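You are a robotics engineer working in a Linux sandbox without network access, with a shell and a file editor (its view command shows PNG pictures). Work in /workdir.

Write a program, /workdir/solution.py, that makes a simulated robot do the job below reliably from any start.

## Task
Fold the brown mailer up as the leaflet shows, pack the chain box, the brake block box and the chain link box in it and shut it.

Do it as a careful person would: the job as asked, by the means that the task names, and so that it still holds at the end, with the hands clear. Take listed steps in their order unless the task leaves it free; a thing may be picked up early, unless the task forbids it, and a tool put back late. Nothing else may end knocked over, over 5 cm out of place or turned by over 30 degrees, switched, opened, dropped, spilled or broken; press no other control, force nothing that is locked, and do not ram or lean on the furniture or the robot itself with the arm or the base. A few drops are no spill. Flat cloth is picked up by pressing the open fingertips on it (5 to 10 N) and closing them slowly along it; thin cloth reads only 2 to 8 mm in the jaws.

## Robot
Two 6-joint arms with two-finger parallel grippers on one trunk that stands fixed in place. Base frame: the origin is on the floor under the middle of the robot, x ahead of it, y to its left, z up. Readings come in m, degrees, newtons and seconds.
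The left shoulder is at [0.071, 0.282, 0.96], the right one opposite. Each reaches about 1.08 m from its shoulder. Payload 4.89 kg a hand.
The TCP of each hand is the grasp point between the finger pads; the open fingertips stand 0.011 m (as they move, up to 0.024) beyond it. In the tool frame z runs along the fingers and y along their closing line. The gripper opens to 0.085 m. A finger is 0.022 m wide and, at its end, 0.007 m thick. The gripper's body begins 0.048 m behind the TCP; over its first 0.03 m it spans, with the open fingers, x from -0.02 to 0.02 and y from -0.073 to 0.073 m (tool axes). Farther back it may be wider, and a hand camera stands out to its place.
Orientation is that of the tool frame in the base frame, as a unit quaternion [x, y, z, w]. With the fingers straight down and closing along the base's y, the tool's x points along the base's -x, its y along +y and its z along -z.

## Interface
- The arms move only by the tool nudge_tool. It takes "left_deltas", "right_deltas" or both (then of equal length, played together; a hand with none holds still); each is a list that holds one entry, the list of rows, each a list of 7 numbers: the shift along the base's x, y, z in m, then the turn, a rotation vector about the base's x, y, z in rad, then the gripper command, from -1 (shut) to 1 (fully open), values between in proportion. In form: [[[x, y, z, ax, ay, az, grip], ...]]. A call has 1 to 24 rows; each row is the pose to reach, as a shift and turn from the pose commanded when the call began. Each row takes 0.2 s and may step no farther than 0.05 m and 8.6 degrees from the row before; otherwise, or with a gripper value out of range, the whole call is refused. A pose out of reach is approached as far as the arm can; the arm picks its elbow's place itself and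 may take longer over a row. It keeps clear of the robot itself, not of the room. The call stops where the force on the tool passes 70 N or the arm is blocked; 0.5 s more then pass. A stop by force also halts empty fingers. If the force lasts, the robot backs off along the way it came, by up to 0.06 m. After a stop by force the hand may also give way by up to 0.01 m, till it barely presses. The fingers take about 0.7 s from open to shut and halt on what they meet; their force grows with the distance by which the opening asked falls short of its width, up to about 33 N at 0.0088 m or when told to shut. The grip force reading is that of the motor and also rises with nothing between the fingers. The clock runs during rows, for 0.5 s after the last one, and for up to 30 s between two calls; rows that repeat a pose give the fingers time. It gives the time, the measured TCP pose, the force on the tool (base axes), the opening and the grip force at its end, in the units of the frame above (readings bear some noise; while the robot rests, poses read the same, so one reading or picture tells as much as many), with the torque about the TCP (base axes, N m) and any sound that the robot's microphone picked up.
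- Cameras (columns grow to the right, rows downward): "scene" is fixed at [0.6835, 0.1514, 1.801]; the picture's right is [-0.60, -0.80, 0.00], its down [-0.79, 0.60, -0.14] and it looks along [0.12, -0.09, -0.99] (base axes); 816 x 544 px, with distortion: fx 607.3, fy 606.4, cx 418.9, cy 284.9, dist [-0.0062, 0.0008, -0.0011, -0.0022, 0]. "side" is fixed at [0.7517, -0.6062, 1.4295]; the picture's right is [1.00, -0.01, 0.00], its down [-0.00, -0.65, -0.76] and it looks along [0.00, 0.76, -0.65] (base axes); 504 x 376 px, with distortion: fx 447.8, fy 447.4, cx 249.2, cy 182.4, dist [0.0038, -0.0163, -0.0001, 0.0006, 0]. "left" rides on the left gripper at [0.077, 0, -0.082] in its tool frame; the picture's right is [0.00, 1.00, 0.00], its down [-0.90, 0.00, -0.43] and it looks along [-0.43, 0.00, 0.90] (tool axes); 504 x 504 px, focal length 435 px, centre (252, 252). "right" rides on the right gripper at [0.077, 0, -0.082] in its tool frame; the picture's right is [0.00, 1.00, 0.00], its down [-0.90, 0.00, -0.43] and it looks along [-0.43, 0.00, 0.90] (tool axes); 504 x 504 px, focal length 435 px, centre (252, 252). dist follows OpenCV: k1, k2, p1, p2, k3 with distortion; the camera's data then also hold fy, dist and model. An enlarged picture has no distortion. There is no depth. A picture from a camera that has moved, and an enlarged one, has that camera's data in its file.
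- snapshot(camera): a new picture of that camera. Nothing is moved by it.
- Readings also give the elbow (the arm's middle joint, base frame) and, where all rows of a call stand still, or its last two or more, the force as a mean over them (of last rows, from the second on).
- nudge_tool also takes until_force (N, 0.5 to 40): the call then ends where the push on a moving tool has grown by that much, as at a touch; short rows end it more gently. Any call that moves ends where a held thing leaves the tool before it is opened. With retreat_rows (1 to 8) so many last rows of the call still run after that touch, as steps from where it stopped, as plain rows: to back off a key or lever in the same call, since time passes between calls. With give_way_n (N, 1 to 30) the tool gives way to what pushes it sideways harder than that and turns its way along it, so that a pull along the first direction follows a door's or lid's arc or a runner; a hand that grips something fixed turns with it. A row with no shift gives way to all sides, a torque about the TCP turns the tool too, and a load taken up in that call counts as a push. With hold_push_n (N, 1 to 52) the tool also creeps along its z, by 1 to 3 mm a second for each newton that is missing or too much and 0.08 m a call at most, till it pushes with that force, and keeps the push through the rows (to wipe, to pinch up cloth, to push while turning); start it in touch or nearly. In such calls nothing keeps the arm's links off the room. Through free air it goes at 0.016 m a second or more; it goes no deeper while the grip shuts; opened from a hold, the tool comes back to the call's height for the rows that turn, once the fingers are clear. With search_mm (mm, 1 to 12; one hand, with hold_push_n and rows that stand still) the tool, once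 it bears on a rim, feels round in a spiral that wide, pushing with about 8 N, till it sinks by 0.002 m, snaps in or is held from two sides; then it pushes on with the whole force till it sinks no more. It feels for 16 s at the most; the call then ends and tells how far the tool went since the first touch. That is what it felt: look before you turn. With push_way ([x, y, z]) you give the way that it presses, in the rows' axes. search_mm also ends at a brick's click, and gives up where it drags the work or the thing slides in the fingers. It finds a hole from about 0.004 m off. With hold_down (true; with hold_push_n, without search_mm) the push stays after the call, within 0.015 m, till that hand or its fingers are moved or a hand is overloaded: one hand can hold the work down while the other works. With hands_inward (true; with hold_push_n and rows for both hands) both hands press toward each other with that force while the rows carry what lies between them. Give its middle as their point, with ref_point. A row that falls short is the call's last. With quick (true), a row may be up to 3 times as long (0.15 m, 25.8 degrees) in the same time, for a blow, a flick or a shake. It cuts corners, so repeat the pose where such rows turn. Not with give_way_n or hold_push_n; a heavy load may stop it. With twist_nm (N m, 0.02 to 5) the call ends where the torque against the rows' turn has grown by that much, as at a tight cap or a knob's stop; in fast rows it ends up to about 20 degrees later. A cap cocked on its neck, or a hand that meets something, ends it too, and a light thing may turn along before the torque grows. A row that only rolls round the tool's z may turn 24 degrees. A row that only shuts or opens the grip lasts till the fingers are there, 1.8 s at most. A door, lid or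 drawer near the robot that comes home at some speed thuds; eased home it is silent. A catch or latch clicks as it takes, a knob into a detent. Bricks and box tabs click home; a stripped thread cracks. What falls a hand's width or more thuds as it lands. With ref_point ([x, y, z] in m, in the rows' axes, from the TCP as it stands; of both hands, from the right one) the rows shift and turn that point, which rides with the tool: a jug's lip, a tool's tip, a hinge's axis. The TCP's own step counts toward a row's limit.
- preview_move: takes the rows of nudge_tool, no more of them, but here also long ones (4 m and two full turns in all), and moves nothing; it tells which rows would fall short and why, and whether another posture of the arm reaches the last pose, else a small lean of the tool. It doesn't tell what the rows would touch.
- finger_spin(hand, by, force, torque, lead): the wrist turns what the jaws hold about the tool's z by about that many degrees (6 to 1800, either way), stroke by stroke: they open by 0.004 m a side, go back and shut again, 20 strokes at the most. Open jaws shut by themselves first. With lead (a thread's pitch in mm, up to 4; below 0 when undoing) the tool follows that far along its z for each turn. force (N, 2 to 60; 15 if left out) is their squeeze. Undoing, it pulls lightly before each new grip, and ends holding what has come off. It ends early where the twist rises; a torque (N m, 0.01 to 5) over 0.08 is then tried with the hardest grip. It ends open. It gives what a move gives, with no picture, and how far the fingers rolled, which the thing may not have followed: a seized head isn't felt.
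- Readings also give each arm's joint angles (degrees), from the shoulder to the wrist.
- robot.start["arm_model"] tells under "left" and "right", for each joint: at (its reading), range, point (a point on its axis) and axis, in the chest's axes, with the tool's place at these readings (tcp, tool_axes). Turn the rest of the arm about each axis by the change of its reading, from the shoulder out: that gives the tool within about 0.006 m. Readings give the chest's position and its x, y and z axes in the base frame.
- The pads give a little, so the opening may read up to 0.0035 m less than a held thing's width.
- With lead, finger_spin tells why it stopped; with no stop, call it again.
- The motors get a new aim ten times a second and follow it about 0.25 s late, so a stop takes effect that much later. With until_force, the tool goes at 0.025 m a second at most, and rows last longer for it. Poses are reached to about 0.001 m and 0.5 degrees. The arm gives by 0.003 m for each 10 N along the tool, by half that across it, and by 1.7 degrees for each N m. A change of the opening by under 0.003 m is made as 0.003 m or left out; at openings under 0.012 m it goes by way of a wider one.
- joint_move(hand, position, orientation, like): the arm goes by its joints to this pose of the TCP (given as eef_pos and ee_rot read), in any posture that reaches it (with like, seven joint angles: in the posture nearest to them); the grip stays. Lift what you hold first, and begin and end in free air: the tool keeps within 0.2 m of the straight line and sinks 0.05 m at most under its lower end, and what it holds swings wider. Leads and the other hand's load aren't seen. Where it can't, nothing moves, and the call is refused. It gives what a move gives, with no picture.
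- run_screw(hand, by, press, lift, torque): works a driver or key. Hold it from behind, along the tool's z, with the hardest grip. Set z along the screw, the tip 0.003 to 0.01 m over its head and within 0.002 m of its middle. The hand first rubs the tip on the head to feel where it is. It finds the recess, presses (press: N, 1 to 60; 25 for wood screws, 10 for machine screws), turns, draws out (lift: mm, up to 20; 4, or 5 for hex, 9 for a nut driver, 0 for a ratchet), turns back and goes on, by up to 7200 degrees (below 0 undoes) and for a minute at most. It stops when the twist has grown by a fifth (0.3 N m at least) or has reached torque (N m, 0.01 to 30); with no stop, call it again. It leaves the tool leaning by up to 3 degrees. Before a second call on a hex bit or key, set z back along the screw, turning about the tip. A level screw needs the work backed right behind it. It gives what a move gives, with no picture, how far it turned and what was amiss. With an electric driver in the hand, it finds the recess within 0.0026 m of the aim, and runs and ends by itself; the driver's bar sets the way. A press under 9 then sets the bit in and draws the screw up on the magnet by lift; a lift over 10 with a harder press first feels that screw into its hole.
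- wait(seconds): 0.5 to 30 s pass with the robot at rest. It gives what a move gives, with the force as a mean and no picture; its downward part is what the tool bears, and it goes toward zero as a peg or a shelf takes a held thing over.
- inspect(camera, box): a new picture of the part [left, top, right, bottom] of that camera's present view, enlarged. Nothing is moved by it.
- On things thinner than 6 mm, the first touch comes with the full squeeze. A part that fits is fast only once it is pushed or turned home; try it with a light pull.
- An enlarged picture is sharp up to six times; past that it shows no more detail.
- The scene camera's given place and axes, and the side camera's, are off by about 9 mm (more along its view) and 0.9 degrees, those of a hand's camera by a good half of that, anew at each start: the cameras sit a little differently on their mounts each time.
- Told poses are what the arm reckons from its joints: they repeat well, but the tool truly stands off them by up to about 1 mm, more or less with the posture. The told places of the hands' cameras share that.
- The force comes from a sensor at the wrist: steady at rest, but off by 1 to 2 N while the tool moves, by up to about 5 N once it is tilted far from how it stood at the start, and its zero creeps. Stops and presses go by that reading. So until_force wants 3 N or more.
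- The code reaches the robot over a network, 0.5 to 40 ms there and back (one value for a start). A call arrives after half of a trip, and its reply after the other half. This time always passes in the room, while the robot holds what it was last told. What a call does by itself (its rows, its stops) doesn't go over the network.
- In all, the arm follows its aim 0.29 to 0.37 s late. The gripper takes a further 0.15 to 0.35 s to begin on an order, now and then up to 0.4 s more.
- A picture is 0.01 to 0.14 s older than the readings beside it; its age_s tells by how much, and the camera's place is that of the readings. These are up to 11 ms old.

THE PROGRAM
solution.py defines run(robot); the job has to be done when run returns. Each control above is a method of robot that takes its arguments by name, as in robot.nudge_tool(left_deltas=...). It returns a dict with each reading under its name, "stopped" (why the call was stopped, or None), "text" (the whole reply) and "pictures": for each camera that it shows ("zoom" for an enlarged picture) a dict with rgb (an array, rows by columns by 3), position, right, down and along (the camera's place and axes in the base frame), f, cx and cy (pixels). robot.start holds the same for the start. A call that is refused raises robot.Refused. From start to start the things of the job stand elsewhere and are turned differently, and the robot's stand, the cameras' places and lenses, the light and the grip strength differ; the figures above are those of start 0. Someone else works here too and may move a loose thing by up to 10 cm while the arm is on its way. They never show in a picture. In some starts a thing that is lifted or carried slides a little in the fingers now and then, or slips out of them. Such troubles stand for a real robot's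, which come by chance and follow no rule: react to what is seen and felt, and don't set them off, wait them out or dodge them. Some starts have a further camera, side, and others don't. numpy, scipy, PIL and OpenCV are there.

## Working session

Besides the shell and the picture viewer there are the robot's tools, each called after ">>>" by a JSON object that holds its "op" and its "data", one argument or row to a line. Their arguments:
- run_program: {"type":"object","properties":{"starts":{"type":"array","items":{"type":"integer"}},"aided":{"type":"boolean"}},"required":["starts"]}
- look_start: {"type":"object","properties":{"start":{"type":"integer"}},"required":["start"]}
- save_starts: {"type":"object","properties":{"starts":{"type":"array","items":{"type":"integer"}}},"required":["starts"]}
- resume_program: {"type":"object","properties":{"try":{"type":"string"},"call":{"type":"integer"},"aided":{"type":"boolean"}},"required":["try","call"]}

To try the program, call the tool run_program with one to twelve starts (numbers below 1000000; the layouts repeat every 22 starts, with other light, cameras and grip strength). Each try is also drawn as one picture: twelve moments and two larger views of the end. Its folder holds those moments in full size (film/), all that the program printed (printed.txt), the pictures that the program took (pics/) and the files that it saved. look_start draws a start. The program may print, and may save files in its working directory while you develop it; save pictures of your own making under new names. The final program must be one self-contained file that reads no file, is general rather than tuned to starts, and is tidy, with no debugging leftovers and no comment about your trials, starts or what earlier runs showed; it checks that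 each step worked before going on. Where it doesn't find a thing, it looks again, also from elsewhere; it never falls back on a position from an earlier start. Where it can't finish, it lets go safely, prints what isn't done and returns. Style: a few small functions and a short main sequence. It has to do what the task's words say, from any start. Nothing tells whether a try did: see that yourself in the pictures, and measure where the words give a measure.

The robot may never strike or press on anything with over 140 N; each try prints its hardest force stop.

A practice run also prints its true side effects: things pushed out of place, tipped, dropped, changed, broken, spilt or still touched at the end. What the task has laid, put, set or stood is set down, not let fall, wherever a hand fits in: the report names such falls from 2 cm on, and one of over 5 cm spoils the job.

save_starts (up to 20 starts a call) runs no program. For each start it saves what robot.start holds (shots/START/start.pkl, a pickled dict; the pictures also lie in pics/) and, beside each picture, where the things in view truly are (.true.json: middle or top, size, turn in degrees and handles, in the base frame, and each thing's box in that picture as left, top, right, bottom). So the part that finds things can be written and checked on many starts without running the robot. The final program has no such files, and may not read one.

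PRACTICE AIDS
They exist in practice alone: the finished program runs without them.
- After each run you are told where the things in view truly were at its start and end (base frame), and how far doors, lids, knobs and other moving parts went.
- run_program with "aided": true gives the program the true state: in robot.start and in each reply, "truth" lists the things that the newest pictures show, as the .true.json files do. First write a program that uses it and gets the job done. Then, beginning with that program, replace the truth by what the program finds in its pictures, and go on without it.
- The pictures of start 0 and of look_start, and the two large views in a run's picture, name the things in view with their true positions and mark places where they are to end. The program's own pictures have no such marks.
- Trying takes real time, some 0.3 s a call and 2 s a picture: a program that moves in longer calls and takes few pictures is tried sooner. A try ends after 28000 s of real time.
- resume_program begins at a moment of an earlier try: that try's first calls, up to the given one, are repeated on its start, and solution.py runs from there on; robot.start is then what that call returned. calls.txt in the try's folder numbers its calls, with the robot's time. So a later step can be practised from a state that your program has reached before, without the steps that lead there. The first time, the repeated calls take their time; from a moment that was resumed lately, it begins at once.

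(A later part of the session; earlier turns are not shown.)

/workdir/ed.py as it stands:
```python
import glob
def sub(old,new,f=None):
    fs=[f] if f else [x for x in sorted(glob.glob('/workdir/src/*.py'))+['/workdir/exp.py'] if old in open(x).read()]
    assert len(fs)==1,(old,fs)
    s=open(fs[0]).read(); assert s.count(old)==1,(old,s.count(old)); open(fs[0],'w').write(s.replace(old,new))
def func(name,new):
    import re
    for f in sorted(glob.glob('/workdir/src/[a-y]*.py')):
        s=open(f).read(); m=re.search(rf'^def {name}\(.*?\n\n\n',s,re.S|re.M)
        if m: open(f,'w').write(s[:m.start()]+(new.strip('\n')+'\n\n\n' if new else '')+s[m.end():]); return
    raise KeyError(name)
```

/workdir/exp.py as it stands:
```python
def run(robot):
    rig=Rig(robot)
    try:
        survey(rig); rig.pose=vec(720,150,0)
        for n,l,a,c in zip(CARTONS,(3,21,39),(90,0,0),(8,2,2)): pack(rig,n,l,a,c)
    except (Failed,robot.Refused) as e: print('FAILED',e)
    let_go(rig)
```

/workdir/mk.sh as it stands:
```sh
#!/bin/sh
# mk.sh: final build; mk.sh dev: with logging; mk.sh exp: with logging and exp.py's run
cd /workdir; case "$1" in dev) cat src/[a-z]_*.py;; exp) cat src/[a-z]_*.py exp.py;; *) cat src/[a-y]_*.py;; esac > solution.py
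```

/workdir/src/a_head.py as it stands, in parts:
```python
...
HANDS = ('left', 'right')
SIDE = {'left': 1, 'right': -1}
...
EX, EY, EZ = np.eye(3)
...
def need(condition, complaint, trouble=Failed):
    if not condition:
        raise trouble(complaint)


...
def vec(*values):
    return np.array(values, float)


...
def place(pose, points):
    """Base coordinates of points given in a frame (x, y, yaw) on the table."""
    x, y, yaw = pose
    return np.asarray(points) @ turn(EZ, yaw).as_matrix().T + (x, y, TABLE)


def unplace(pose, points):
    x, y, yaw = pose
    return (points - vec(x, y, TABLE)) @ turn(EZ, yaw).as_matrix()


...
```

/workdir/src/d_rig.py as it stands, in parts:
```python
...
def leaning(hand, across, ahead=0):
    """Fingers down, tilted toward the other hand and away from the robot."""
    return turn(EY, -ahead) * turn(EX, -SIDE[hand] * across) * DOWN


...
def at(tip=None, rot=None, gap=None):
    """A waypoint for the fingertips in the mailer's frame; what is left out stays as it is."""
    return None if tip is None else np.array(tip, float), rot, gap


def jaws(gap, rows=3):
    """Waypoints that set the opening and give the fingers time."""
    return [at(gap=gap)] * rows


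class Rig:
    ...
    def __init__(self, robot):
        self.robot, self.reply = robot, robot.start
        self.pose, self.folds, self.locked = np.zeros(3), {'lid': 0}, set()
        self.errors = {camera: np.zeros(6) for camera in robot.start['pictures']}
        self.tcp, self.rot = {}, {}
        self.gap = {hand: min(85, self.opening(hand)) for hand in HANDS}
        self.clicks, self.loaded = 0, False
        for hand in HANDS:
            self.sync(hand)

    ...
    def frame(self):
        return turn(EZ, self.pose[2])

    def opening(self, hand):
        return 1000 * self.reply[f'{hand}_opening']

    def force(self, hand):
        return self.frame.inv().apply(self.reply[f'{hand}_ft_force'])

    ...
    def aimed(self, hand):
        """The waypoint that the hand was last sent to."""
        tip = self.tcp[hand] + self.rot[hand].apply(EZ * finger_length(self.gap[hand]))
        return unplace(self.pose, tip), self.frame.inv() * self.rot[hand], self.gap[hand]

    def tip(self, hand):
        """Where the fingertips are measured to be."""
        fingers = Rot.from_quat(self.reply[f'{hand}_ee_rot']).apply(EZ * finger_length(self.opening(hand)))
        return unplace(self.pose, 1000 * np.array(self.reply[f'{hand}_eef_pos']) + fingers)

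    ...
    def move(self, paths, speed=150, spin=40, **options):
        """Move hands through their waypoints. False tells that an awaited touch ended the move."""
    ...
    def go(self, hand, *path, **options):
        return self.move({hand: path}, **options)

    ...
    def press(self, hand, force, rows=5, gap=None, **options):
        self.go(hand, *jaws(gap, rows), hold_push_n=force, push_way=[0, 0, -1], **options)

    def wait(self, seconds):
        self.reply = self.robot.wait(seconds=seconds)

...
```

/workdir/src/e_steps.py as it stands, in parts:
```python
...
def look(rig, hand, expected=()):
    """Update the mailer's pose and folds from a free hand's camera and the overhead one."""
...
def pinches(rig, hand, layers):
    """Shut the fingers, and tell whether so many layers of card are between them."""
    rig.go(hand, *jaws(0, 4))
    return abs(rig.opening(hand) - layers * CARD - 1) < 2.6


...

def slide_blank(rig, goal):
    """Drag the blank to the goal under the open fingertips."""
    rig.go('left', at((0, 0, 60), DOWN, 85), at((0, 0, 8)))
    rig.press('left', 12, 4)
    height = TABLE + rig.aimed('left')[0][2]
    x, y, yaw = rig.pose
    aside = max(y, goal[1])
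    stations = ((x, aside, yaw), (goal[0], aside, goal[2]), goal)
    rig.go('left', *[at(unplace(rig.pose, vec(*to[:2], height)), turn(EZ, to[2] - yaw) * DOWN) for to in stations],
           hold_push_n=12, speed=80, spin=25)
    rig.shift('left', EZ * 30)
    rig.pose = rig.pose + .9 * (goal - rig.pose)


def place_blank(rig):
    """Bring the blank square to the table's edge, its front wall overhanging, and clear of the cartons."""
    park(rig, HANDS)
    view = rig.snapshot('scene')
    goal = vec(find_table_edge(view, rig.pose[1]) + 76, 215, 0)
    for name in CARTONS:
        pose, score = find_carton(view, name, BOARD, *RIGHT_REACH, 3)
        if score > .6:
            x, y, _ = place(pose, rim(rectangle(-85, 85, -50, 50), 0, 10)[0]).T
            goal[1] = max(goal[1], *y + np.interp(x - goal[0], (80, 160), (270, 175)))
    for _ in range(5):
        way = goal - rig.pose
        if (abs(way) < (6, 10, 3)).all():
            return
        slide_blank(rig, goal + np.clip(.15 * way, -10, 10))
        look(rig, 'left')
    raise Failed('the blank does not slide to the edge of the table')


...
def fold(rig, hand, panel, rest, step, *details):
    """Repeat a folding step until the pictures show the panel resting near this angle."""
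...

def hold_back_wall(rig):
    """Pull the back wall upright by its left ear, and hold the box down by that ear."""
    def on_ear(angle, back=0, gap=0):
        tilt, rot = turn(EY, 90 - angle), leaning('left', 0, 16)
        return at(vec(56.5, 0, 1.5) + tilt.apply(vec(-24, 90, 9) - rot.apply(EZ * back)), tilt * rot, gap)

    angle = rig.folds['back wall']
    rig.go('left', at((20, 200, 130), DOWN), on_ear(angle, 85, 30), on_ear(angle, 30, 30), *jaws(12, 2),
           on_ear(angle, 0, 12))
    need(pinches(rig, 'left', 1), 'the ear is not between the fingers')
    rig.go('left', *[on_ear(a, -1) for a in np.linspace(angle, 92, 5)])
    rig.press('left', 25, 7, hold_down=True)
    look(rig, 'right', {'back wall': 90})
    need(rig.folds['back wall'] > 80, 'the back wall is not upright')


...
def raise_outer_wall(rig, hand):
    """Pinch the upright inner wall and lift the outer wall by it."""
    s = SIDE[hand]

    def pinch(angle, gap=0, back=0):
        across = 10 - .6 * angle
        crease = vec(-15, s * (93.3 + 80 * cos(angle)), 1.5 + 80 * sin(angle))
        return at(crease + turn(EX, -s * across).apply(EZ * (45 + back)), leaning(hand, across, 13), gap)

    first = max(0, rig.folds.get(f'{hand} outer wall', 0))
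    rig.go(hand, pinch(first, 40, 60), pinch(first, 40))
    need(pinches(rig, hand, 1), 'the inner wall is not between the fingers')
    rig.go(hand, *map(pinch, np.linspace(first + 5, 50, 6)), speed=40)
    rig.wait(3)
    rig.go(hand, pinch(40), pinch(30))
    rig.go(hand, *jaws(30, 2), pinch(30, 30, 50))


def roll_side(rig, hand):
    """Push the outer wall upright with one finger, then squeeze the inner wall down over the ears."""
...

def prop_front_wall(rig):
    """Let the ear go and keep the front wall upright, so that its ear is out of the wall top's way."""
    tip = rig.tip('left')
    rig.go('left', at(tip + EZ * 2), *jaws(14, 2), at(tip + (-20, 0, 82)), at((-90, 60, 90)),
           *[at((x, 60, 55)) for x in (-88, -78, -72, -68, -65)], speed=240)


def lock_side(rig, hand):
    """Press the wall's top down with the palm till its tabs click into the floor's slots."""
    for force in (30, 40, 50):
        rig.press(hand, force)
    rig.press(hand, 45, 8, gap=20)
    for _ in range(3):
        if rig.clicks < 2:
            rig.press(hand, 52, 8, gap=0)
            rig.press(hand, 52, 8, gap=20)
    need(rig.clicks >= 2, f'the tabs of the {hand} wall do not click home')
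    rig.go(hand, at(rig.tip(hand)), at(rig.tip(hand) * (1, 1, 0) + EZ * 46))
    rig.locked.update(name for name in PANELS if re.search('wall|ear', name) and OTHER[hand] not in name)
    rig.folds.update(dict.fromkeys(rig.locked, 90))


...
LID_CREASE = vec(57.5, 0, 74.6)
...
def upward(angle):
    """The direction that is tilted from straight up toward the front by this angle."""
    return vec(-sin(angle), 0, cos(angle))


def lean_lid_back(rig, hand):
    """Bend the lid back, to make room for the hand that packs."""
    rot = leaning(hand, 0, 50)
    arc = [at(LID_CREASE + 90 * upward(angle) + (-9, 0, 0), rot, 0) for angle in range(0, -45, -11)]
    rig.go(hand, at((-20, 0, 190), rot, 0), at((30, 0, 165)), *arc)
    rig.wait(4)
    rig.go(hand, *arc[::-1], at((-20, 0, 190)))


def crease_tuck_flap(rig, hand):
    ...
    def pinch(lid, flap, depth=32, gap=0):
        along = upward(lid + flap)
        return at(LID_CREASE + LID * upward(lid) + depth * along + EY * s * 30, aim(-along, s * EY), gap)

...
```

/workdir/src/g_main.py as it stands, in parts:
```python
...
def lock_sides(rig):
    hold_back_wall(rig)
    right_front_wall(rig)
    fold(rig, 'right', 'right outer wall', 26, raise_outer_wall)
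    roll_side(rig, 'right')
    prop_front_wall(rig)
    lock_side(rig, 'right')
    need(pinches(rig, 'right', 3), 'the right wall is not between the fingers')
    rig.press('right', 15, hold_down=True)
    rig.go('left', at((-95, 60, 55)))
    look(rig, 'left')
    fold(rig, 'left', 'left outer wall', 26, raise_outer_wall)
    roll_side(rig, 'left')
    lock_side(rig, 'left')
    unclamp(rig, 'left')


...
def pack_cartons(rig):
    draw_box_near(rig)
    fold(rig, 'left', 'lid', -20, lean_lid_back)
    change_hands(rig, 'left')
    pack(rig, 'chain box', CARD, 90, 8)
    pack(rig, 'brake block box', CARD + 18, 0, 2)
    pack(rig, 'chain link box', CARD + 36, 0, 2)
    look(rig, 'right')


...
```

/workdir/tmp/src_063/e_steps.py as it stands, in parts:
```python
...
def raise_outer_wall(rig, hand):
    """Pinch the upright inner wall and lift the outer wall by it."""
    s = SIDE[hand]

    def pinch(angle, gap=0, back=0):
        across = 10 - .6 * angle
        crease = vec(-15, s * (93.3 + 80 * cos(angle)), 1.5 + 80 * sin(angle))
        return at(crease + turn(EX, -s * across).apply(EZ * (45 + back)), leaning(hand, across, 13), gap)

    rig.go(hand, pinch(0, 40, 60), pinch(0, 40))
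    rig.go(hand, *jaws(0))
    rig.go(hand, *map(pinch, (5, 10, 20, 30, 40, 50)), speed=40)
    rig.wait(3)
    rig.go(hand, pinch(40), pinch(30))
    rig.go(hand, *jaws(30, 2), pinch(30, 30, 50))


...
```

```bash
cd /workdir; ./G 065_start8 19 34; echo; ./G 065_start20 19 50; echo; ./G 065_start13 19 34;  ./G 065_start13 116 152; echo;  ./G 065_start16 19 30; grep -h fit runs/065_start16/log.txt | tr -d '\n'; ./G 065_start16 118 195
```

```text
19 park:2 L(107,422,300) R(-739,-32,300) M=0,1,0
  cb@9 1.30 [-2.5  5.5 -2. ]
  bbb@9 0.91 [-0.5  4.5  3. ]
  clb@9 1.19 [-2.  2.  0.]
21 slide_blank:2 L(0,0,8) o85.2
22 slide_blank:3 L(0,0,3) F(0,4,14) o85.5
23 slide_blank:8 L(-66,80,2) F(5,6,19) o86.8 M=-47,48,-14
24 slide_blank:10 L(-69,80,25) o85.2 M=-48,49,-14 >> stopped in row 1 (left hand): the held thing left the tool
25 slide_blank:10 L(-68,78,23) o85.2
26 look:5 L(-91,114,323) M=26,4,50
  fit -0.16 [-46.5  -3.3 -49.8]
  fit -0.10 [-44.5 -39.1 -49.5]
  fit -0.06 l-4 [-30.3  62.9 -42. ]

19 park:2 L(-390,181,300) R(-64,-721,300) M=1,0,0
  cb@9 1.26 [-1.5  4.5  2. ]
  bbb@9 1.09 [ 2.5  4.5 -1. ]
  clb@9 1.03 [1. 3. 0.]
21 slide_blank:2 L(0,0,8) o85.2
22 slide_blank:3 L(0,0,2) F(-4,0,12) o85.6
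23 slide_blank:8 L(-47,38,0) F(1,2,10) o87.2 M=-27,33,3
24 slide_blank:10 L(-50,37,26) o85.2 M=-28,33,3 >> stopped in row 1 (left hand): the held thing left the tool
25 slide_blank:10 L(-48,37,26) o85.2
26 look:5 L(-90,114,324) M=14,-6,-18
  fit -0.08 [-40.4   7.7  16.6]
  fit 0.07 l-8 [ 5.1 -4.9  2.6]
  fit 0.67
35 slide_blank:2 L(1,0,9) o85.2 M=0,0,0
36 slide_blank:3 L(0,0,2) F(-4,0,14) o85.6
37 slide_blank:8 L(-15,2,1) F(3,1,11) o86.8 M=-2,2,0
38 slide_blank:10 L(-18,1,26) o85.2 >> stopped in row 1 (left hand): the held thing left the tool
39 slide_blank:10 L(-16,1,26) o85.2
40 look:5 L(-91,114,324) M=11,-3,-18
  fit -0.13 [-30.4  28.1  19.3]
  fit 0.15 [-0.7 -3.4  2.5]
  fit 0.65
49 slide_blank:2 L(0,-1,8) o85.2 M=0,0,-1
50 slide_blank:3 L(0,-1,2) F(-3,0,10) o85.6

19 park:2 L(-336,135,300) R(-182,-812,300) M=0,0,0
  cb@9 1.32 [-1.5  3.5  1. ]
  bbb@9 1.11 [-2.5  3.5 -2. ]
  clb@9 1.11 [-3.  4. -1.]
21 slide_blank:2 L(0,0,8) o85.3
22 slide_blank:3 L(0,0,2) F(-4,0,13) o85.5
23 slide_blank:8 L(-88,-33,2) F(-2,6,15) o86.8 M=-76,-20,8
24 slide_blank:10 L(-89,-35,25) o85.3 M=-77,-21,8 >> stopped in row 1 (left hand): the held thing left the tool
25 slide_blank:10 L(-88,-34,24) o85.3
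26 look:5 L(-90,113,324) M=4,11,-1
  fit 0.65
29 raise_back_wall:8 L(92,148,128) R(-127,-88,126) M=-1,0,0
30 raise_back_wall:8 L(250,115,27) R(-124,-30,12)
31 raise_back_wall:10 R(-123,-30,-6) F(1,-1,3) M=-3,0,0t11 bw=-1 fw=-4
32 raise_back_wall:11 L(250,59,27) M=-4,-2,-1t12
33 raise_back_wall:12 L(252,59,18) R(-124,-30,15) M=-3,-3,-1t7 bw=0 fw=-1
34 raise_back_wall:14 R(-60,-10,59) M=-4,-3,-1t7
  fit 0.43
119 hold_back_wall:7 L(42,90,24) o12.0 M=-1,-1,1
120 pinches:2 L(42,90,24) o2.9 M=-1,0,1
121 hold_back_wall:10 L(32,89,10) F(0,-1,4) o2.9 M=1,-1,1 bw=89 lbe=89
122 hold_back_wall:11 L(32,90,8) F(-7,-2,26) o2.9 bw=92
  fit 0.41 liw+4
126 right_front_wall:2 R(-71,-65,56) F(-3,-1,-1) M=-1,-1,0 fw=89
127 right_front_wall:3 R(-110,-64,55) M=0,-1,0 fw=82
128 raise_outer_wall:10 R(-16,-180,47) o40.8 rwt=1
129 pinches:2 R(-15,-182,46) F(0,-3,1) o3.6 riw=80 rwt=0
130 raise_outer_wall:12 R(-16,-135,105) F(-8,-20,5) o3.9 M=1,4,-1t4 lbe=90 low=4 riw=75 row=33 rw=1
131 raise_outer_wall:13 wait  M=1,5,-1t4 lbe=91 riw=76
132 raise_outer_wall:14 R(-16,-155,86) F(-1,3,-1) o3.1 M=2,2,-1 low=1 riw=69 row=28
133 raise_outer_wall:15 R(-16,-149,136) o29.9 riw=77
134 look:5 R(-90,-114,324) M=1,2,-1
  fit 0.34 fw-9 riw+12 row-30
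137 raise_outer_wall:10 R(-15,-181,47) o40.0 M=-1,-1,0 riw=88 row=7 rwt=-2
138 pinches:2 R(-15,-180,47) o3.6 lbe=90 riw=74 rwt=-1
139 raise_outer_wall:12 R(-16,-137,108) F(-10,-28,7) o3.9 M=0,2,0t6 lbe=91 low=6 riw=72 row=34
140 raise_outer_wall:13 wait  M=0,3,0t6
141 raise_outer_wall:14 R(-15,-154,86) F(-2,3,-1) o3.1 M=0,-1,0t1 low=1 riw=64
142 raise_outer_wall:15 R(-15,-149,136) o29.9 M=-1,-1,0 riw=77
143 look:5 R(-91,-113,324) l=-1
  fit 0.35 fw-9 lbe-4 rbe+4 riw+13 row-28
146 raise_outer_wall:10 R(-15,-177,55) o40.8 row=15 rwt=1
147 pinches:2 R(-15,-177,55) o3.1 riw=72 row=12 rwt=-1
148 raise_outer_wall:12 R(-16,-138,107) F(-9,-26,7) o3.9 M=-1,1,-1t6 low=6 row=34 rw=2 rwt=0
149 raise_outer_wall:13 wait  M=-1,2,-1t6 riw=73
150 raise_outer_wall:14 R(-16,-155,85) F(-1,3,-2) o3.1 M=-1,0,0t1 low=1 riw=65 row=33 rw=1 rwt=-1
151 raise_outer_wall:15 R(-16,-149,136) o29.9 M=-1,0,0 riw=76

19 park:2 L(-280,371,300) R(-452,-573,300) M=0,0,1
  cb@9 1.41 [ 0.5  5.5 -2. ]
  bbb@9 1.25 [-1.5  9.5 -1. ]
  clb@9 1.43 [-3.  8.  0.]
21 slide_blank:2 L(0,0,8) o85.1
22 slide_blank:3 L(0,0,3) F(-4,2,14) o85.7
23 slide_blank:8 L(-69,30,1) F(4,-1,10) o87.9 M=-62,24,-9
24 slide_blank:10 L(-72,30,25) o85.1 M=-63,24,-9 >> stopped in row 1 (left hand): the held thing left the tool
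25 slide_blank:10 L(-70,30,26) o85.1
26 look:5 L(-91,114,324) M=1,-2,1
  fit 0.62
29 raise_back_wall:8 L(130,146,106) R(-124,-53,108) M=-1,0,0
30 raise_back_wall:8 L(250,115,26) R(-124,-30,12)
  fit 0.62  fit 0.48  fit 0.47  fit 0.47  fit 0.48 l-7 bw+6  fit 0.48 l-7 bw+6  fit 0.37 l-7 bw+6 lbe+4 liw+4  fit 0.38 l-8 bw+6 lbe+4 liw+5  fit 0.40 l-8 bw+6 lbe+4 liw+4  fit 0.40 l-8 bw+6 lbe+4 liw+4  fit 0.42 l-7 bw+6 liw+4  fit 0.39 l-4 bw+4 liw+5  fit 0.32 l-4 bw+4 fw-8 liw+5 riw+11 row-14  fit 0.38  fit 0.34 liw+13 low-5  fit 0.33 liw+4  fit 0.42 l-7 bw+6 liw+4
119 hold_back_wall:7 L(42,90,22) o11.5 M=-1,0,0
120 pinches:2 L(42,90,22) o2.8 lbe=90
121 hold_back_wall:10 L(32,90,10) F(0,0,3) o2.8 M=0,-1,1 bw=86 lbe=89
122 hold_back_wall:11 L(32,90,7) F(-8,0,26) o2.8 bw=92 l=-1
  fit 0.39 l-4 bw+4 liw+5
126 right_front_wall:2 R(-71,-65,55) M=0,-1,0 fw=89
127 right_front_wall:3 R(-110,-65,55) fw=82
128 raise_outer_wall:10 R(-16,-181,46) o40.0 rwt=1
129 pinches:2 R(-15,-181,46) o3.6 riw=80 rwt=0
130 raise_outer_wall:12 R(-16,-130,105) F(-3,-1,2) o4.5 riw=61 row=50 rw=-1
131 raise_outer_wall:13 wait  M=1,0,0
132 raise_outer_wall:14 R(-15,-156,86) o3.6 riw=68 row=30
133 raise_outer_wall:15 R(-15,-150,135) o30.0 riw=72
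  fit 0.32 l-4 bw+4 fw-8 liw+5 riw+11 row-14
137 roll_side:9 R(-13,-141,57) F(-1,-3,-2) o71.1 M=-1,-1,0 riw=105 rwt=2
138 roll_side:10 R(-11,-78,80) F(-1,-9,0) o57.7 riw=79 row=85 rw=-4 rwt=-3
139 roll_side:11 R(-8,-71,51) F(-1,-1,2) o48.7 riw=122 row=90 rwt=4
140 roll_side:13 R(-8,-78,46) F(-1,0,2) o33.6 rbe=92 riw=134 rw=-2 rwt=6
141 roll_side:13 R(-8,-84,46) F(0,3,0) o24.1 liw=89 rbe=91 rwt=18
142 roll_side:13 R(-8,-87,46) F(1,5,0) o16.5 M=-1,-2,0 riw=129 rwt=36
143 roll_side:13 R(-8,-89,45) F(1,5,0) o13.2 rbe=90 riw=126 rwt=45
144 roll_side:13 R(-9,-91,46) o9.5 riw=122 rwt=56
145 roll_side:15 R(-1,-88,16) F(-1,4,3) o15.1 bw=91 riw=124 rwt=50
146 roll_side:16 R(-1,-91,14) F(0,-1,3) o9.2 riw=122 rwt=57
147 prop_front_wall:3 L(-70,60,54) F(-4,2,-1) o13.7 M=4,-2,-1 fw=83 lbe=88 riw=120 rwt=59
148 lock_side:3 R(1,-91,14) F(-7,-7,30) o9.5 rwt=60
149 lock_side:3 R(1,-91,13) F(-7,-7,39) o9.5 M=4,-1,-1 riw=118 rwt=62
150 lock_side:3 R(2,-91,12) F(-9,-8,50) o9.5 riw=112 rwt=68
151 lock_side:4 R(0,-88,9) F(-5,-4,46) o20.4 bw=87 fw=84 riw=90 rw=-1 rwt=90 >> heard: click, click
152 lock_side:10 R(-4,-91,44) o20.4 M=1,-3,-1 fw=87 rwt=89
153 pinches:2 R(-4,-91,44) o9.5 M=0,-2,-1 bw=88 fw=88 riw=92
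154 lock_sides:8 R(-4,-91,44) F(-4,-2,16) o9.5
155 lock_sides:9 L(-98,60,54) o14.0
  fit 0.38
159 raise_outer_wall:10 L(-15,181,45) o40.3 M=-2,1,0
160 pinches:2 L(-14,181,45) o3.6 liw=80 lwt=0
161 raise_outer_wall:12 L(-15,130,105) F(-4,2,-1) o4.5 M=-2,1,1 liw=61 low=50
162 raise_outer_wall:13 wait  M=-1,1,1 liw=60
163 raise_outer_wall:14 L(-15,157,86) o3.1 liw=69 low=30
164 raise_outer_wall:15 L(-15,149,134) o30.0 liw=72
  fit 0.34 liw+13 low-5
168 roll_side:9 L(-14,140,55) o70.3 M=-1,1,0 liw=105 low=31 lwt=2
169 roll_side:10 L(-11,76,78) o58.5 lbe=89 liw=91 low=88
170 roll_side:11 L(-8,71,50) o48.7 lbe=90 liw=122 low=90 lwt=4
171 roll_side:13 L(-8,79,45) o33.9 liw=136 lwt=5 >> stopped in row 3 (left hand): the held thing left the tool
172 roll_side:13 L(-8,79,46) o33.9
173 roll_side:13 L(-8,84,46) F(0,-3,-1) o23.2 liw=140 lwt=12
174 roll_side:13 L(-8,88,46) F(0,-3,-1) o17.6 M=-1,2,0 liw=134 lwt=28
175 roll_side:13 L(-8,90,46) F(0,-3,-2) o14.0 liw=129 lwt=41
176 roll_side:13 L(-8,91,46) F(-1,3,-1) o10.9 liw=124 lwt=51
177 roll_side:15 L(0,89,14) o16.8 lwt=49
178 roll_side:16 L(-1,92,14) F(0,5,0) o9.2 M=-2,2,0 liw=122 lwt=58
179 lock_side:3 L(0,92,14) F(-9,7,30) o9.2 liw=120 lwt=60
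180 lock_side:3 L(0,92,12) F(-12,7,41) o9.2 liw=118 lwt=62
181 lock_side:3 L(0,92,10) F(-9,6,48) o9.5 liw=100 lwt=81 >> heard: click, click
182 lock_side:4 L(-1,91,8) F(-11,3,46) o20.4 M=-1,2,0 liw=86 lwt=94
183 lock_side:10 L(-6,91,48) o20.4 M=-2,2,0 lwt=93
184 unclamp:2 L(-51,141,123) o24.4 bw=89 fw=89
185 draw_box_near:4 R(-5,-87,41) F(1,1,8) o9.5 M=-3,2,0
186 draw_box_near:5 R(-7,-149,41) F(0,3,6) o9.5 M=-5,-59,0
187 draw_box_near:7 R(-6,-86,41) F(-4,1,15) o9.5 M=-4,3,0
  fit 0.33 liw+4
191 lean_lid_back:4 L(-24,7,198) M=-1,0,0 >> left hand out of reach, approached as far as the arm can: row 7 (row 7: the arm would meet the other arm; short by 0.012 m and 3.0 degrees)
192 let_go:10 R(-25,-91,210) o24.4 rwt=88
193 park:2 R(-283,-585,299)
194 let_go:10 L(-83,8,351) o14.8
195 park:2 L(-262,374,300)
```

```bash
cd /workdir; python3 - <<'E'
from ed import *
func('slide_blank','''
def slide_blank(rig, goal):
    """Drag the blank to the goal under the fingertips of both hands, first sideways to clear the cartons."""
    rots = {'left': leaning('left', 0, 12), 'right': leaning('right', 20, 25)}
    rig.move({hand: [at((0, SIDE[hand] * 130, z), rig.frame.inv() * rots[hand], 0) for z in (60, 12)] for hand in HANDS})
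    push = {'hold_push_n': 9, 'push_way': [0, 0, -1]}
    rig.move(dict.fromkeys(HANDS, jaws(0, 6)), **push)
    aside = vec(rig.pose[0], max(rig.pose[1], goal[1]), rig.pose[2])
    rig.move({hand: [at(unplace(rig.pose, place(pose, rig.aimed(hand)[0]))) for pose in np.linspace(aside, goal, 9)]
              for hand in HANDS}, speed=70, **push)
    rig.pose = goal.copy()
    rig.move({hand: [at(rig.tip(hand) + EZ * 40), at((-40, SIDE[hand] * 200, 150))] for hand in HANDS})
''')
sub('''    for _ in range(5):
        way = goal - rig.pose
        if (abs(way) < (6, 10, 3)).all():
            return
        slide_blank(rig, goal + np.clip(.15 * way, -10, 10))
''','''    for _ in range(5):
        if (abs(goal - rig.pose) < (6, 10, 3)).all():
            return
        slide_blank(rig, goal)
''')
sub("np.zeros(3), {'lid': 0}, set()","np.zeros(3), {}, set()")
sub('''    first = max(0, rig.folds.get(f'{hand} outer wall', 0))
    rig.go(hand, pinch(first, 40, 60), pinch(first, 40))
    need(pinches(rig, hand, 1), 'the inner wall is not between the fingers')
    rig.go(hand, *map(pinch, np.linspace(first + 5, 50, 6)), speed=40)
    rig.wait(3)
''','''    rig.go(hand, pinch(0, 40, 60), pinch(0, 40))
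    need(pinches(rig, hand, 1), f'the {hand} inner wall is not between the fingers')
    rig.go(hand, *map(pinch, (5, 10, 20, 30, 40, 50)), speed=40)
    rig.wait(3)
    need(rig.opening(hand) > 1.5 and abs(rig.force(hand)[1]) < 15, f'the {hand} outer wall does not come up')
''')
sub('''    rig.go(hand, *jaws(30, 2), pinch(30, 30, 50))
''','''    rig.go(hand, *jaws(30, 2), pinch(30, 30, 50))
    rig.folds.update({f'{hand} outer wall': 29, f'{hand} inner wall': 72})
    look(rig, hand)
''')
sub("    fold(rig, 'right', 'right outer wall', 26, raise_outer_wall)\n","    raise_outer_wall(rig, 'right')\n")
sub("    fold(rig, 'left', 'left outer wall', 26, raise_outer_wall)\n","    raise_outer_wall(rig, 'left')\n")
sub("    fold(rig, 'left', 'lid', -20, lean_lid_back)\n","")
sub("    hold_back_wall(rig)\n","    hold_back_wall(rig)\n    fold(rig, 'right', 'lid', -20, lean_lid_back)\n")
func('lean_lid_back','''
def lean_lid_back(rig, hand):
    """Bend the lid back, to take its wings out of the side walls' way and make room for packing."""
    rot, aside = leaning(hand, 15, 50), EY * SIDE[hand] * 50
    arc = [at(LID_CREASE + 90 * upward(angle) + aside - EX * 9) for angle in range(0, -45, -11)]
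    rig.go(hand, at(aside + (-20, 0, 190), rot, 0), at(aside + (30, 0, 165)), *arc)
    rig.wait(4)
    rig.go(hand, *arc[::-1], at(aside + (-20, 0, 190)))
''')
sub('''    prop_front_wall(rig)
    lock_side''','''    rig.press('right', 30, hold_down=True)
    prop_front_wall(rig)
    lock_side''')
sub("for force in (30, 40, 50):","for force in (38, 50):")
E
sh mk.sh dev
```

```text
(no output)
```

>>> {"op": "run_program", "data": {
  "starts": [8,13,20],
  "aided": true
}}

```text
start 8: the program ran to its end; ended at 547 s after 196 calls; force stops 0; side effects: none; picture: runs/066_start8/film.png
truly, at the start (base frame, m): brown mailer middle [0.77, 0.237, 0.741], turned -28.0 degrees; chain box middle [0.816, -0.18, 0.758], turned 114.0 degrees; brown mailer inside top [0.772, 0.24, 0.743], turned -28.0 degrees; brake block box middle [0.895, -0.143, 0.758], turned 109.0 degrees; chain link box middle [0.978, -0.119, 0.757], turned 116.0 degrees; brown mailer left back ear middle [0.712, 0.372, 0.741], turned to 0.0 degrees (shut 90.0, open 0.0); brown mailer left outer wall middle [0.656, 0.298, 0.741], turned to -0.0 degrees (shut 90.0, open 0.0); brown mailer left wall top middle [0.621, 0.317, 0.741], turned to -0.0 degrees (shut 90.0, open 0.0); brown mailer back wall middle [0.814, 0.319, 0.741], turned to -0.0 degrees (shut 90.0, open 0.0); brown mailer left inner wall middle [0.586, 0.336, 0.741], turned to -0.0 degrees (shut 90.0, open 0.0); brown mailer left front ear middle [0.626, 0.21, 0.741], turned to -0.0 degrees (shut 90.0, open 0.0); brown mailer left lid wing middle [0.761, 0.45, 0.741], turned to 0.0 degrees (shut 90.0, open 0.0); brown mailer front wall middle [0.727, 0.155, 0.741], turned to 0.0 degrees (shut 90.0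, open 0.0); brown mailer lid middle [0.858, 0.399, 0.741], turned to -0.0 degrees (shut 90.0, open 0.0); brown mailer right back ear middle [0.915, 0.263, 0.741], turned to 0.0 degrees (shut 90.0, open 0.0); brown mailer right outer wall middle [0.885, 0.175, 0.741], turned to -0.0 degrees (shut 90.0, open 0.0)
truly, at the end (base frame, m): brown mailer middle [0.755, 0.2, 0.742], turned -44.0 degrees; chain box middle [0.816, -0.18, 0.758], turned 114.0 degrees; brown mailer inside top [0.758, 0.203, 0.743], turned -44.0 degrees; brake block box middle [0.895, -0.143, 0.758], turned 109.0 degrees; chain link box middle [0.978, -0.119, 0.757], turned 116.0 degrees; brown mailer right inner wall middle [0.872, 0.086, 0.809], turned to 72.0 degrees (shut 90.0, open 0.0); brown mailer right wall top middle [0.872, 0.086, 0.772], turned to -0.4 degrees (shut 90.0, open 0.0); brown mailer right front ear middle [0.794, 0.112, 0.78], turned to 89.8 degrees (shut 90.0, open 0.0); brown mailer right outer wall middle [0.846, 0.112, 0.756], turned to 23.1 degrees (shut 90.0, open 0.0); brown mailer right lid wing middle [0.922, 0.215, 0.848], turned to 0.0 degrees (shut 90.0, open 0.0); brown mailer right back ear middle [0.857, 0.177, 0.785], turned to 91.3 degrees (shut 90.0, open 0.0); brown mailer front wall middle [0.712, 0.157, 0.777], turned to 82.3 degrees (shut 90.0, open 0.0); brown mailer lid middle [0.844, 0.292, 0.848], turned to -0.4 degrees (shut 90.0, open 0.0); order board middle [0.897, -0.147, 0.744], turned 112.0 degrees; brown mailer tuck flap middle [0.878, 0.327, 0.921], turned to -0.3 degrees (shut 90.0, open 0.0); brown mailer back wall middle [0.808, 0.255, 0.772], turned to 56.6 degrees (shut 90.0, open 0.0)
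truly, parts that move: brown mailer left back ear turns from 90 (shut) to 0 (open) degrees: 0 at the start, 0 to 164.4 on the way, 69.7 at the end; brown mailer left outer wall turns from 90 (shut) to 0 (open) degrees: -0 at the start, -0 to 2 on the way, -0 at the end; brown mailer left wall top turns from 90 (shut) to 0 (open) degrees: -0 at the start, -0 to 10.3 on the way, 1.3 at the end; brown mailer back wall turns from 90 (shut) to 0 (open) degrees: -0 at the start, -0.9 to 129.7 on the way, 56.6 at the end; brown mailer left inner wall turns from 90 (shut) to 0 (open) degrees: -0 at the start, -0 to 150.9 on the way, 88.8 at the end; brown mailer left front ear turns from 90 (shut) to 0 (open) degrees: -0 at the start, -9.5 to 162.2 on the way, 89.7 at the end; brown mailer left lid wing turns from 90 (shut) to 0 (open) degrees: 0 at the start, -5.5 to 5.2 on the way, 0.1 at the end; brown mailer front wall turns from 90 (shut) to 0 (open) degrees: 0 at the start, -4.2 to 139.7 on the way, 82.3 at the end
Stopped: the arm stopped: out of reach. Not done: locking its side walls, packing the three boxes, shutting the lid.

start 13: the program ran to its end; ended at 618 s after 268 calls; force stops 0; side effects: none; picture: runs/066_start13/film.png
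truly, at the start (base frame, m): brown mailer middle [0.76, 0.342, 0.741], turned -99.0 degrees; chain box middle [0.695, -0.043, 0.758], turned 75.0 degrees; brown mailer inside top [0.764, 0.342, 0.743], turned -99.0 degrees; brake block box middle [0.78, -0.064, 0.758], turned 70.0 degrees; chain link box middle [0.859, -0.097, 0.757], turned 77.0 degrees; brown mailer front wall middle [0.669, 0.357, 0.741], turned to 0.0 degrees (shut 90.0, open 0.0); brown mailer right front ear middle [0.651, 0.244, 0.741], turned to -0.0 degrees (shut 90.0, open 0.0); brown mailer left front ear middle [0.688, 0.471, 0.741], turned to -0.0 degrees (shut 90.0, open 0.0); order board middle [0.779, -0.069, 0.744], turned 73.0 degrees; brown mailer right outer wall middle [0.739, 0.214, 0.741], turned to -0.0 degrees (shut 90.0, open 0.0); brown mailer right wall top middle [0.733, 0.175, 0.741], turned to 0.0 degrees (shut 90.0, open 0.0); brown mailer left outer wall middle [0.781, 0.471, 0.741], turned to -0.0 degrees (shut 90.0, open 0.0); brown mailer right inner wall middle [0.726, 0.136, 0.741], turned to 0.0 degrees (shut 90.0, open 0.0); brown mailer left wall top middle [0.788, 0.51, 0.741], turned to 0.0 degrees (shut 90.0, open 0.0); brown mailer back wall middle [0.852, 0.327, 0.741], turned to -0.0 degrees (shut 90.0, open 0.0); brown mailer right back ear middle [0.832, 0.214, 0.741], turned to 0.0 degrees (shut 90.0, open 0.0)
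truly, at the end (base frame, m): brown mailer middle [0.713, 0.164, 0.741], turned -68.0 degrees; chain box middle [0.714, 0.158, 0.752], turned 112.0 degrees; brown mailer inside top [0.717, 0.165, 0.743], turned -68.0 degrees; brake block box middle [0.721, 0.157, 0.77], turned 22.0 degrees; chain link box middle [0.725, 0.159, 0.787], turned 22.0 degrees; brown mailer right lid wing middle [0.809, 0.084, 0.869], turned to -1.3 degrees (shut 90.0, open 0.0); brown mailer right wall top middle [0.746, 0.08, 0.814], turned to 92.3 degrees (shut 90.0, open 0.0); order board middle [0.779, -0.069, 0.744], turned 73.0 degrees; brown mailer right back ear middle [0.776, 0.092, 0.777], turned to 89.5 degrees (shut 90.0, open 0.0); brown mailer right outer wall middle [0.748, 0.077, 0.778], turned to 89.6 degrees (shut 90.0, open 0.0); brown mailer right inner wall middle [0.745, 0.083, 0.778], turned to 87.1 degrees (shut 90.0, open 0.0); brown mailer right front ear middle [0.717, 0.068, 0.777], turned to 89.5 degrees (shut 90.0, open 0.0); brown mailer lid middle [0.768, 0.185, 0.869], turned to -1.2 degrees (shut 90.0, open 0.0); brown mailer tuck flap middle [0.77, 0.186, 0.957], turned to 0.6 degrees (shut 90.0, open 0.0); brown mailer back wall middle [0.766, 0.185, 0.778], turned to 89.5 degrees (shut 90.0, open 0.0); brown mailer front wall middle [0.66, 0.142, 0.778], turned to 89.1 degrees (shut 90.0, open 0.0)
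truly, parts that move: brown mailer front wall turns from 90 (shut) to 0 (open) degrees: 0 at the start, -4.6 to 138.9 on the way, 89.1 at the end; brown mailer right front ear turns from 90 (shut) to 0 (open) degrees: -0 at the start, -7.8 to 164.4 on the way, 89.5 at the end; brown mailer left front ear turns from 90 (shut) to 0 (open) degrees: -0 at the start, -7.8 to 165.9 on the way, 89.5 at the end; brown mailer right outer wall turns from 90 (shut) to 0 (open) degrees: -0 at the start, -0.7 to 90.4 on the way, 89.6 at the end; brown mailer right wall top turns from 90 (shut) to 0 (open) degrees: 0 at the start, -2.1 to 94.6 on the way, 92.3 at the end; brown mailer left outer wall turns from 90 (shut) to 0 (open) degrees: -0 at the start, -0 to 90.4 on the way, 89.7 at the end; brown mailer right inner wall turns from 90 (shut) to 0 (open) degrees: 0 at the start, 0 to 148.7 on the way, 87.1 at the end; brown mailer left wall top turns from 90 (shut) to 0 (open) degrees: 0 at the start, -0.2 to 94.3 on the way, 92 at the end
Stopped: the arm stopped: out of reach. Not done: shutting the lid.

start 20: the program ran to its end; ended at 448 s after 165 calls; force stops 0; side effects: none; picture: runs/066_start20/film.png
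truly, at the start (base frame, m): brown mailer middle [0.756, 0.227, 0.741], turned -110.0 degrees; chain box middle [0.932, -0.122, 0.758], turned -98.0 degrees; brown mailer inside top [0.76, 0.226, 0.743], turned -110.0 degrees; brake block box middle [0.844, -0.113, 0.758], turned -103.0 degrees; chain link box middle [0.762, -0.09, 0.757], turned -96.0 degrees; brown mailer left front ear middle [0.71, 0.367, 0.741], turned to -0.0 degrees (shut 90.0, open 0.0); brown mailer left wall top middle [0.815, 0.386, 0.741], turned to 0.0 degrees (shut 90.0, open 0.0); brown mailer left outer wall middle [0.801, 0.349, 0.741], turned to -0.0 degrees (shut 90.0, open 0.0); brown mailer left inner wall middle [0.829, 0.423, 0.741], turned to 0.0 degrees (shut 90.0, open 0.0); brown mailer front wall middle [0.669, 0.259, 0.741], turned to -0.0 degrees (shut 90.0, open 0.0); brown mailer left back ear middle [0.882, 0.303, 0.741], turned to 0.0 degrees (shut 90.0, open 0.0); brown mailer right front ear middle [0.63, 0.151, 0.741], turned to -0.0 degrees (shut 90.0, open 0.0); brown mailer back wall middle [0.843, 0.195, 0.741], turned to -0.0 degrees (shut 90.0, open 0.0); brown mailer right inner wall middle [0.683, 0.031, 0.741], turned to 0.0 degrees (shut 90.0, open 0.0); order board middle [0.845, -0.108, 0.744], turned -100.0 degrees; brown mailer right outer wall middle [0.711, 0.105, 0.741], turned to -0.0 degrees (shut 90.0, open 0.0)
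truly, at the end (base frame, m): brown mailer middle [0.802, 0.254, 0.742], turned -49.0 degrees; chain box middle [0.932, -0.122, 0.758], turned -98.0 degrees; brown mailer inside top [0.805, 0.256, 0.743], turned -49.0 degrees; brake block box middle [0.844, -0.113, 0.758], turned -103.0 degrees; chain link box middle [0.762, -0.09, 0.757], turned -96.0 degrees; brown mailer right front ear middle [0.829, 0.158, 0.783], turned to 90.6 degrees (shut 90.0, open 0.0); brown mailer right inner wall middle [0.917, 0.123, 0.778], turned to 87.7 degrees (shut 90.0, open 0.0); brown mailer front wall middle [0.752, 0.209, 0.776], turned to 72.9 degrees (shut 90.0, open 0.0); brown mailer right outer wall middle [0.888, 0.156, 0.742], turned to 0.1 degrees (shut 90.0, open 0.0); brown mailer right wall top middle [0.914, 0.126, 0.742], turned to 1.2 degrees (shut 90.0, open 0.0); brown mailer right back ear middle [0.902, 0.222, 0.785], turned to 90.0 degrees (shut 90.0, open 0.0); brown mailer right lid wing middle [0.969, 0.255, 0.848], turned to 0.0 degrees (shut 90.0, open 0.0); order board middle [0.845, -0.108, 0.744], turned -100.0 degrees; brown mailer left front ear middle [0.711, 0.293, 0.783], turned to 89.9 degrees (shut 90.0, open 0.0); brown mailer back wall middle [0.859, 0.304, 0.772], turned to 57.1 degrees (shut 90.0, open 0.0); brown mailer lid middle [0.897, 0.337, 0.849], turned to -0.3 degrees (shut 90.0, open 0.0)
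truly, parts that move: brown mailer left front ear turns from 90 (shut) to 0 (open) degrees: -0 at the start, -2.9 to 163.2 on the way, 89.9 at the end; brown mailer left wall top turns from 90 (shut) to 0 (open) degrees: 0 at the start, 0 to 9.2 on the way, 1.2 at the end; brown mailer left outer wall turns from 90 (shut) to 0 (open) degrees: -0 at the start, -0.1 to 1.5 on the way, -0 at the end; brown mailer left inner wall turns from 90 (shut) to 0 (open) degrees: 0 at the start, 0 to 149.4 on the way, 87.3 at the end; brown mailer front wall turns from 90 (shut) to 0 (open) degrees: -0 at the start, -4.4 to 136.1 on the way, 72.9 at the end; brown mailer left back ear turns from 90 (shut) to 0 (open) degrees: 0 at the start, 0 to 164.6 on the way, 69.9 at the end; brown mailer right front ear turns from 90 (shut) to 0 (open) degrees: -0 at the start, -2.9 to 164.6 on the way, 90.6 at the end; brown mailer back wall turns from 90 (shut) to 0 (open) degrees: -0 at the start, -1.3 to 130.5 on the way, 57.1 at the end
Stopped: the arm stopped: out of reach. Not done: locking its side walls, packing the three boxes, shutting the lid.
```

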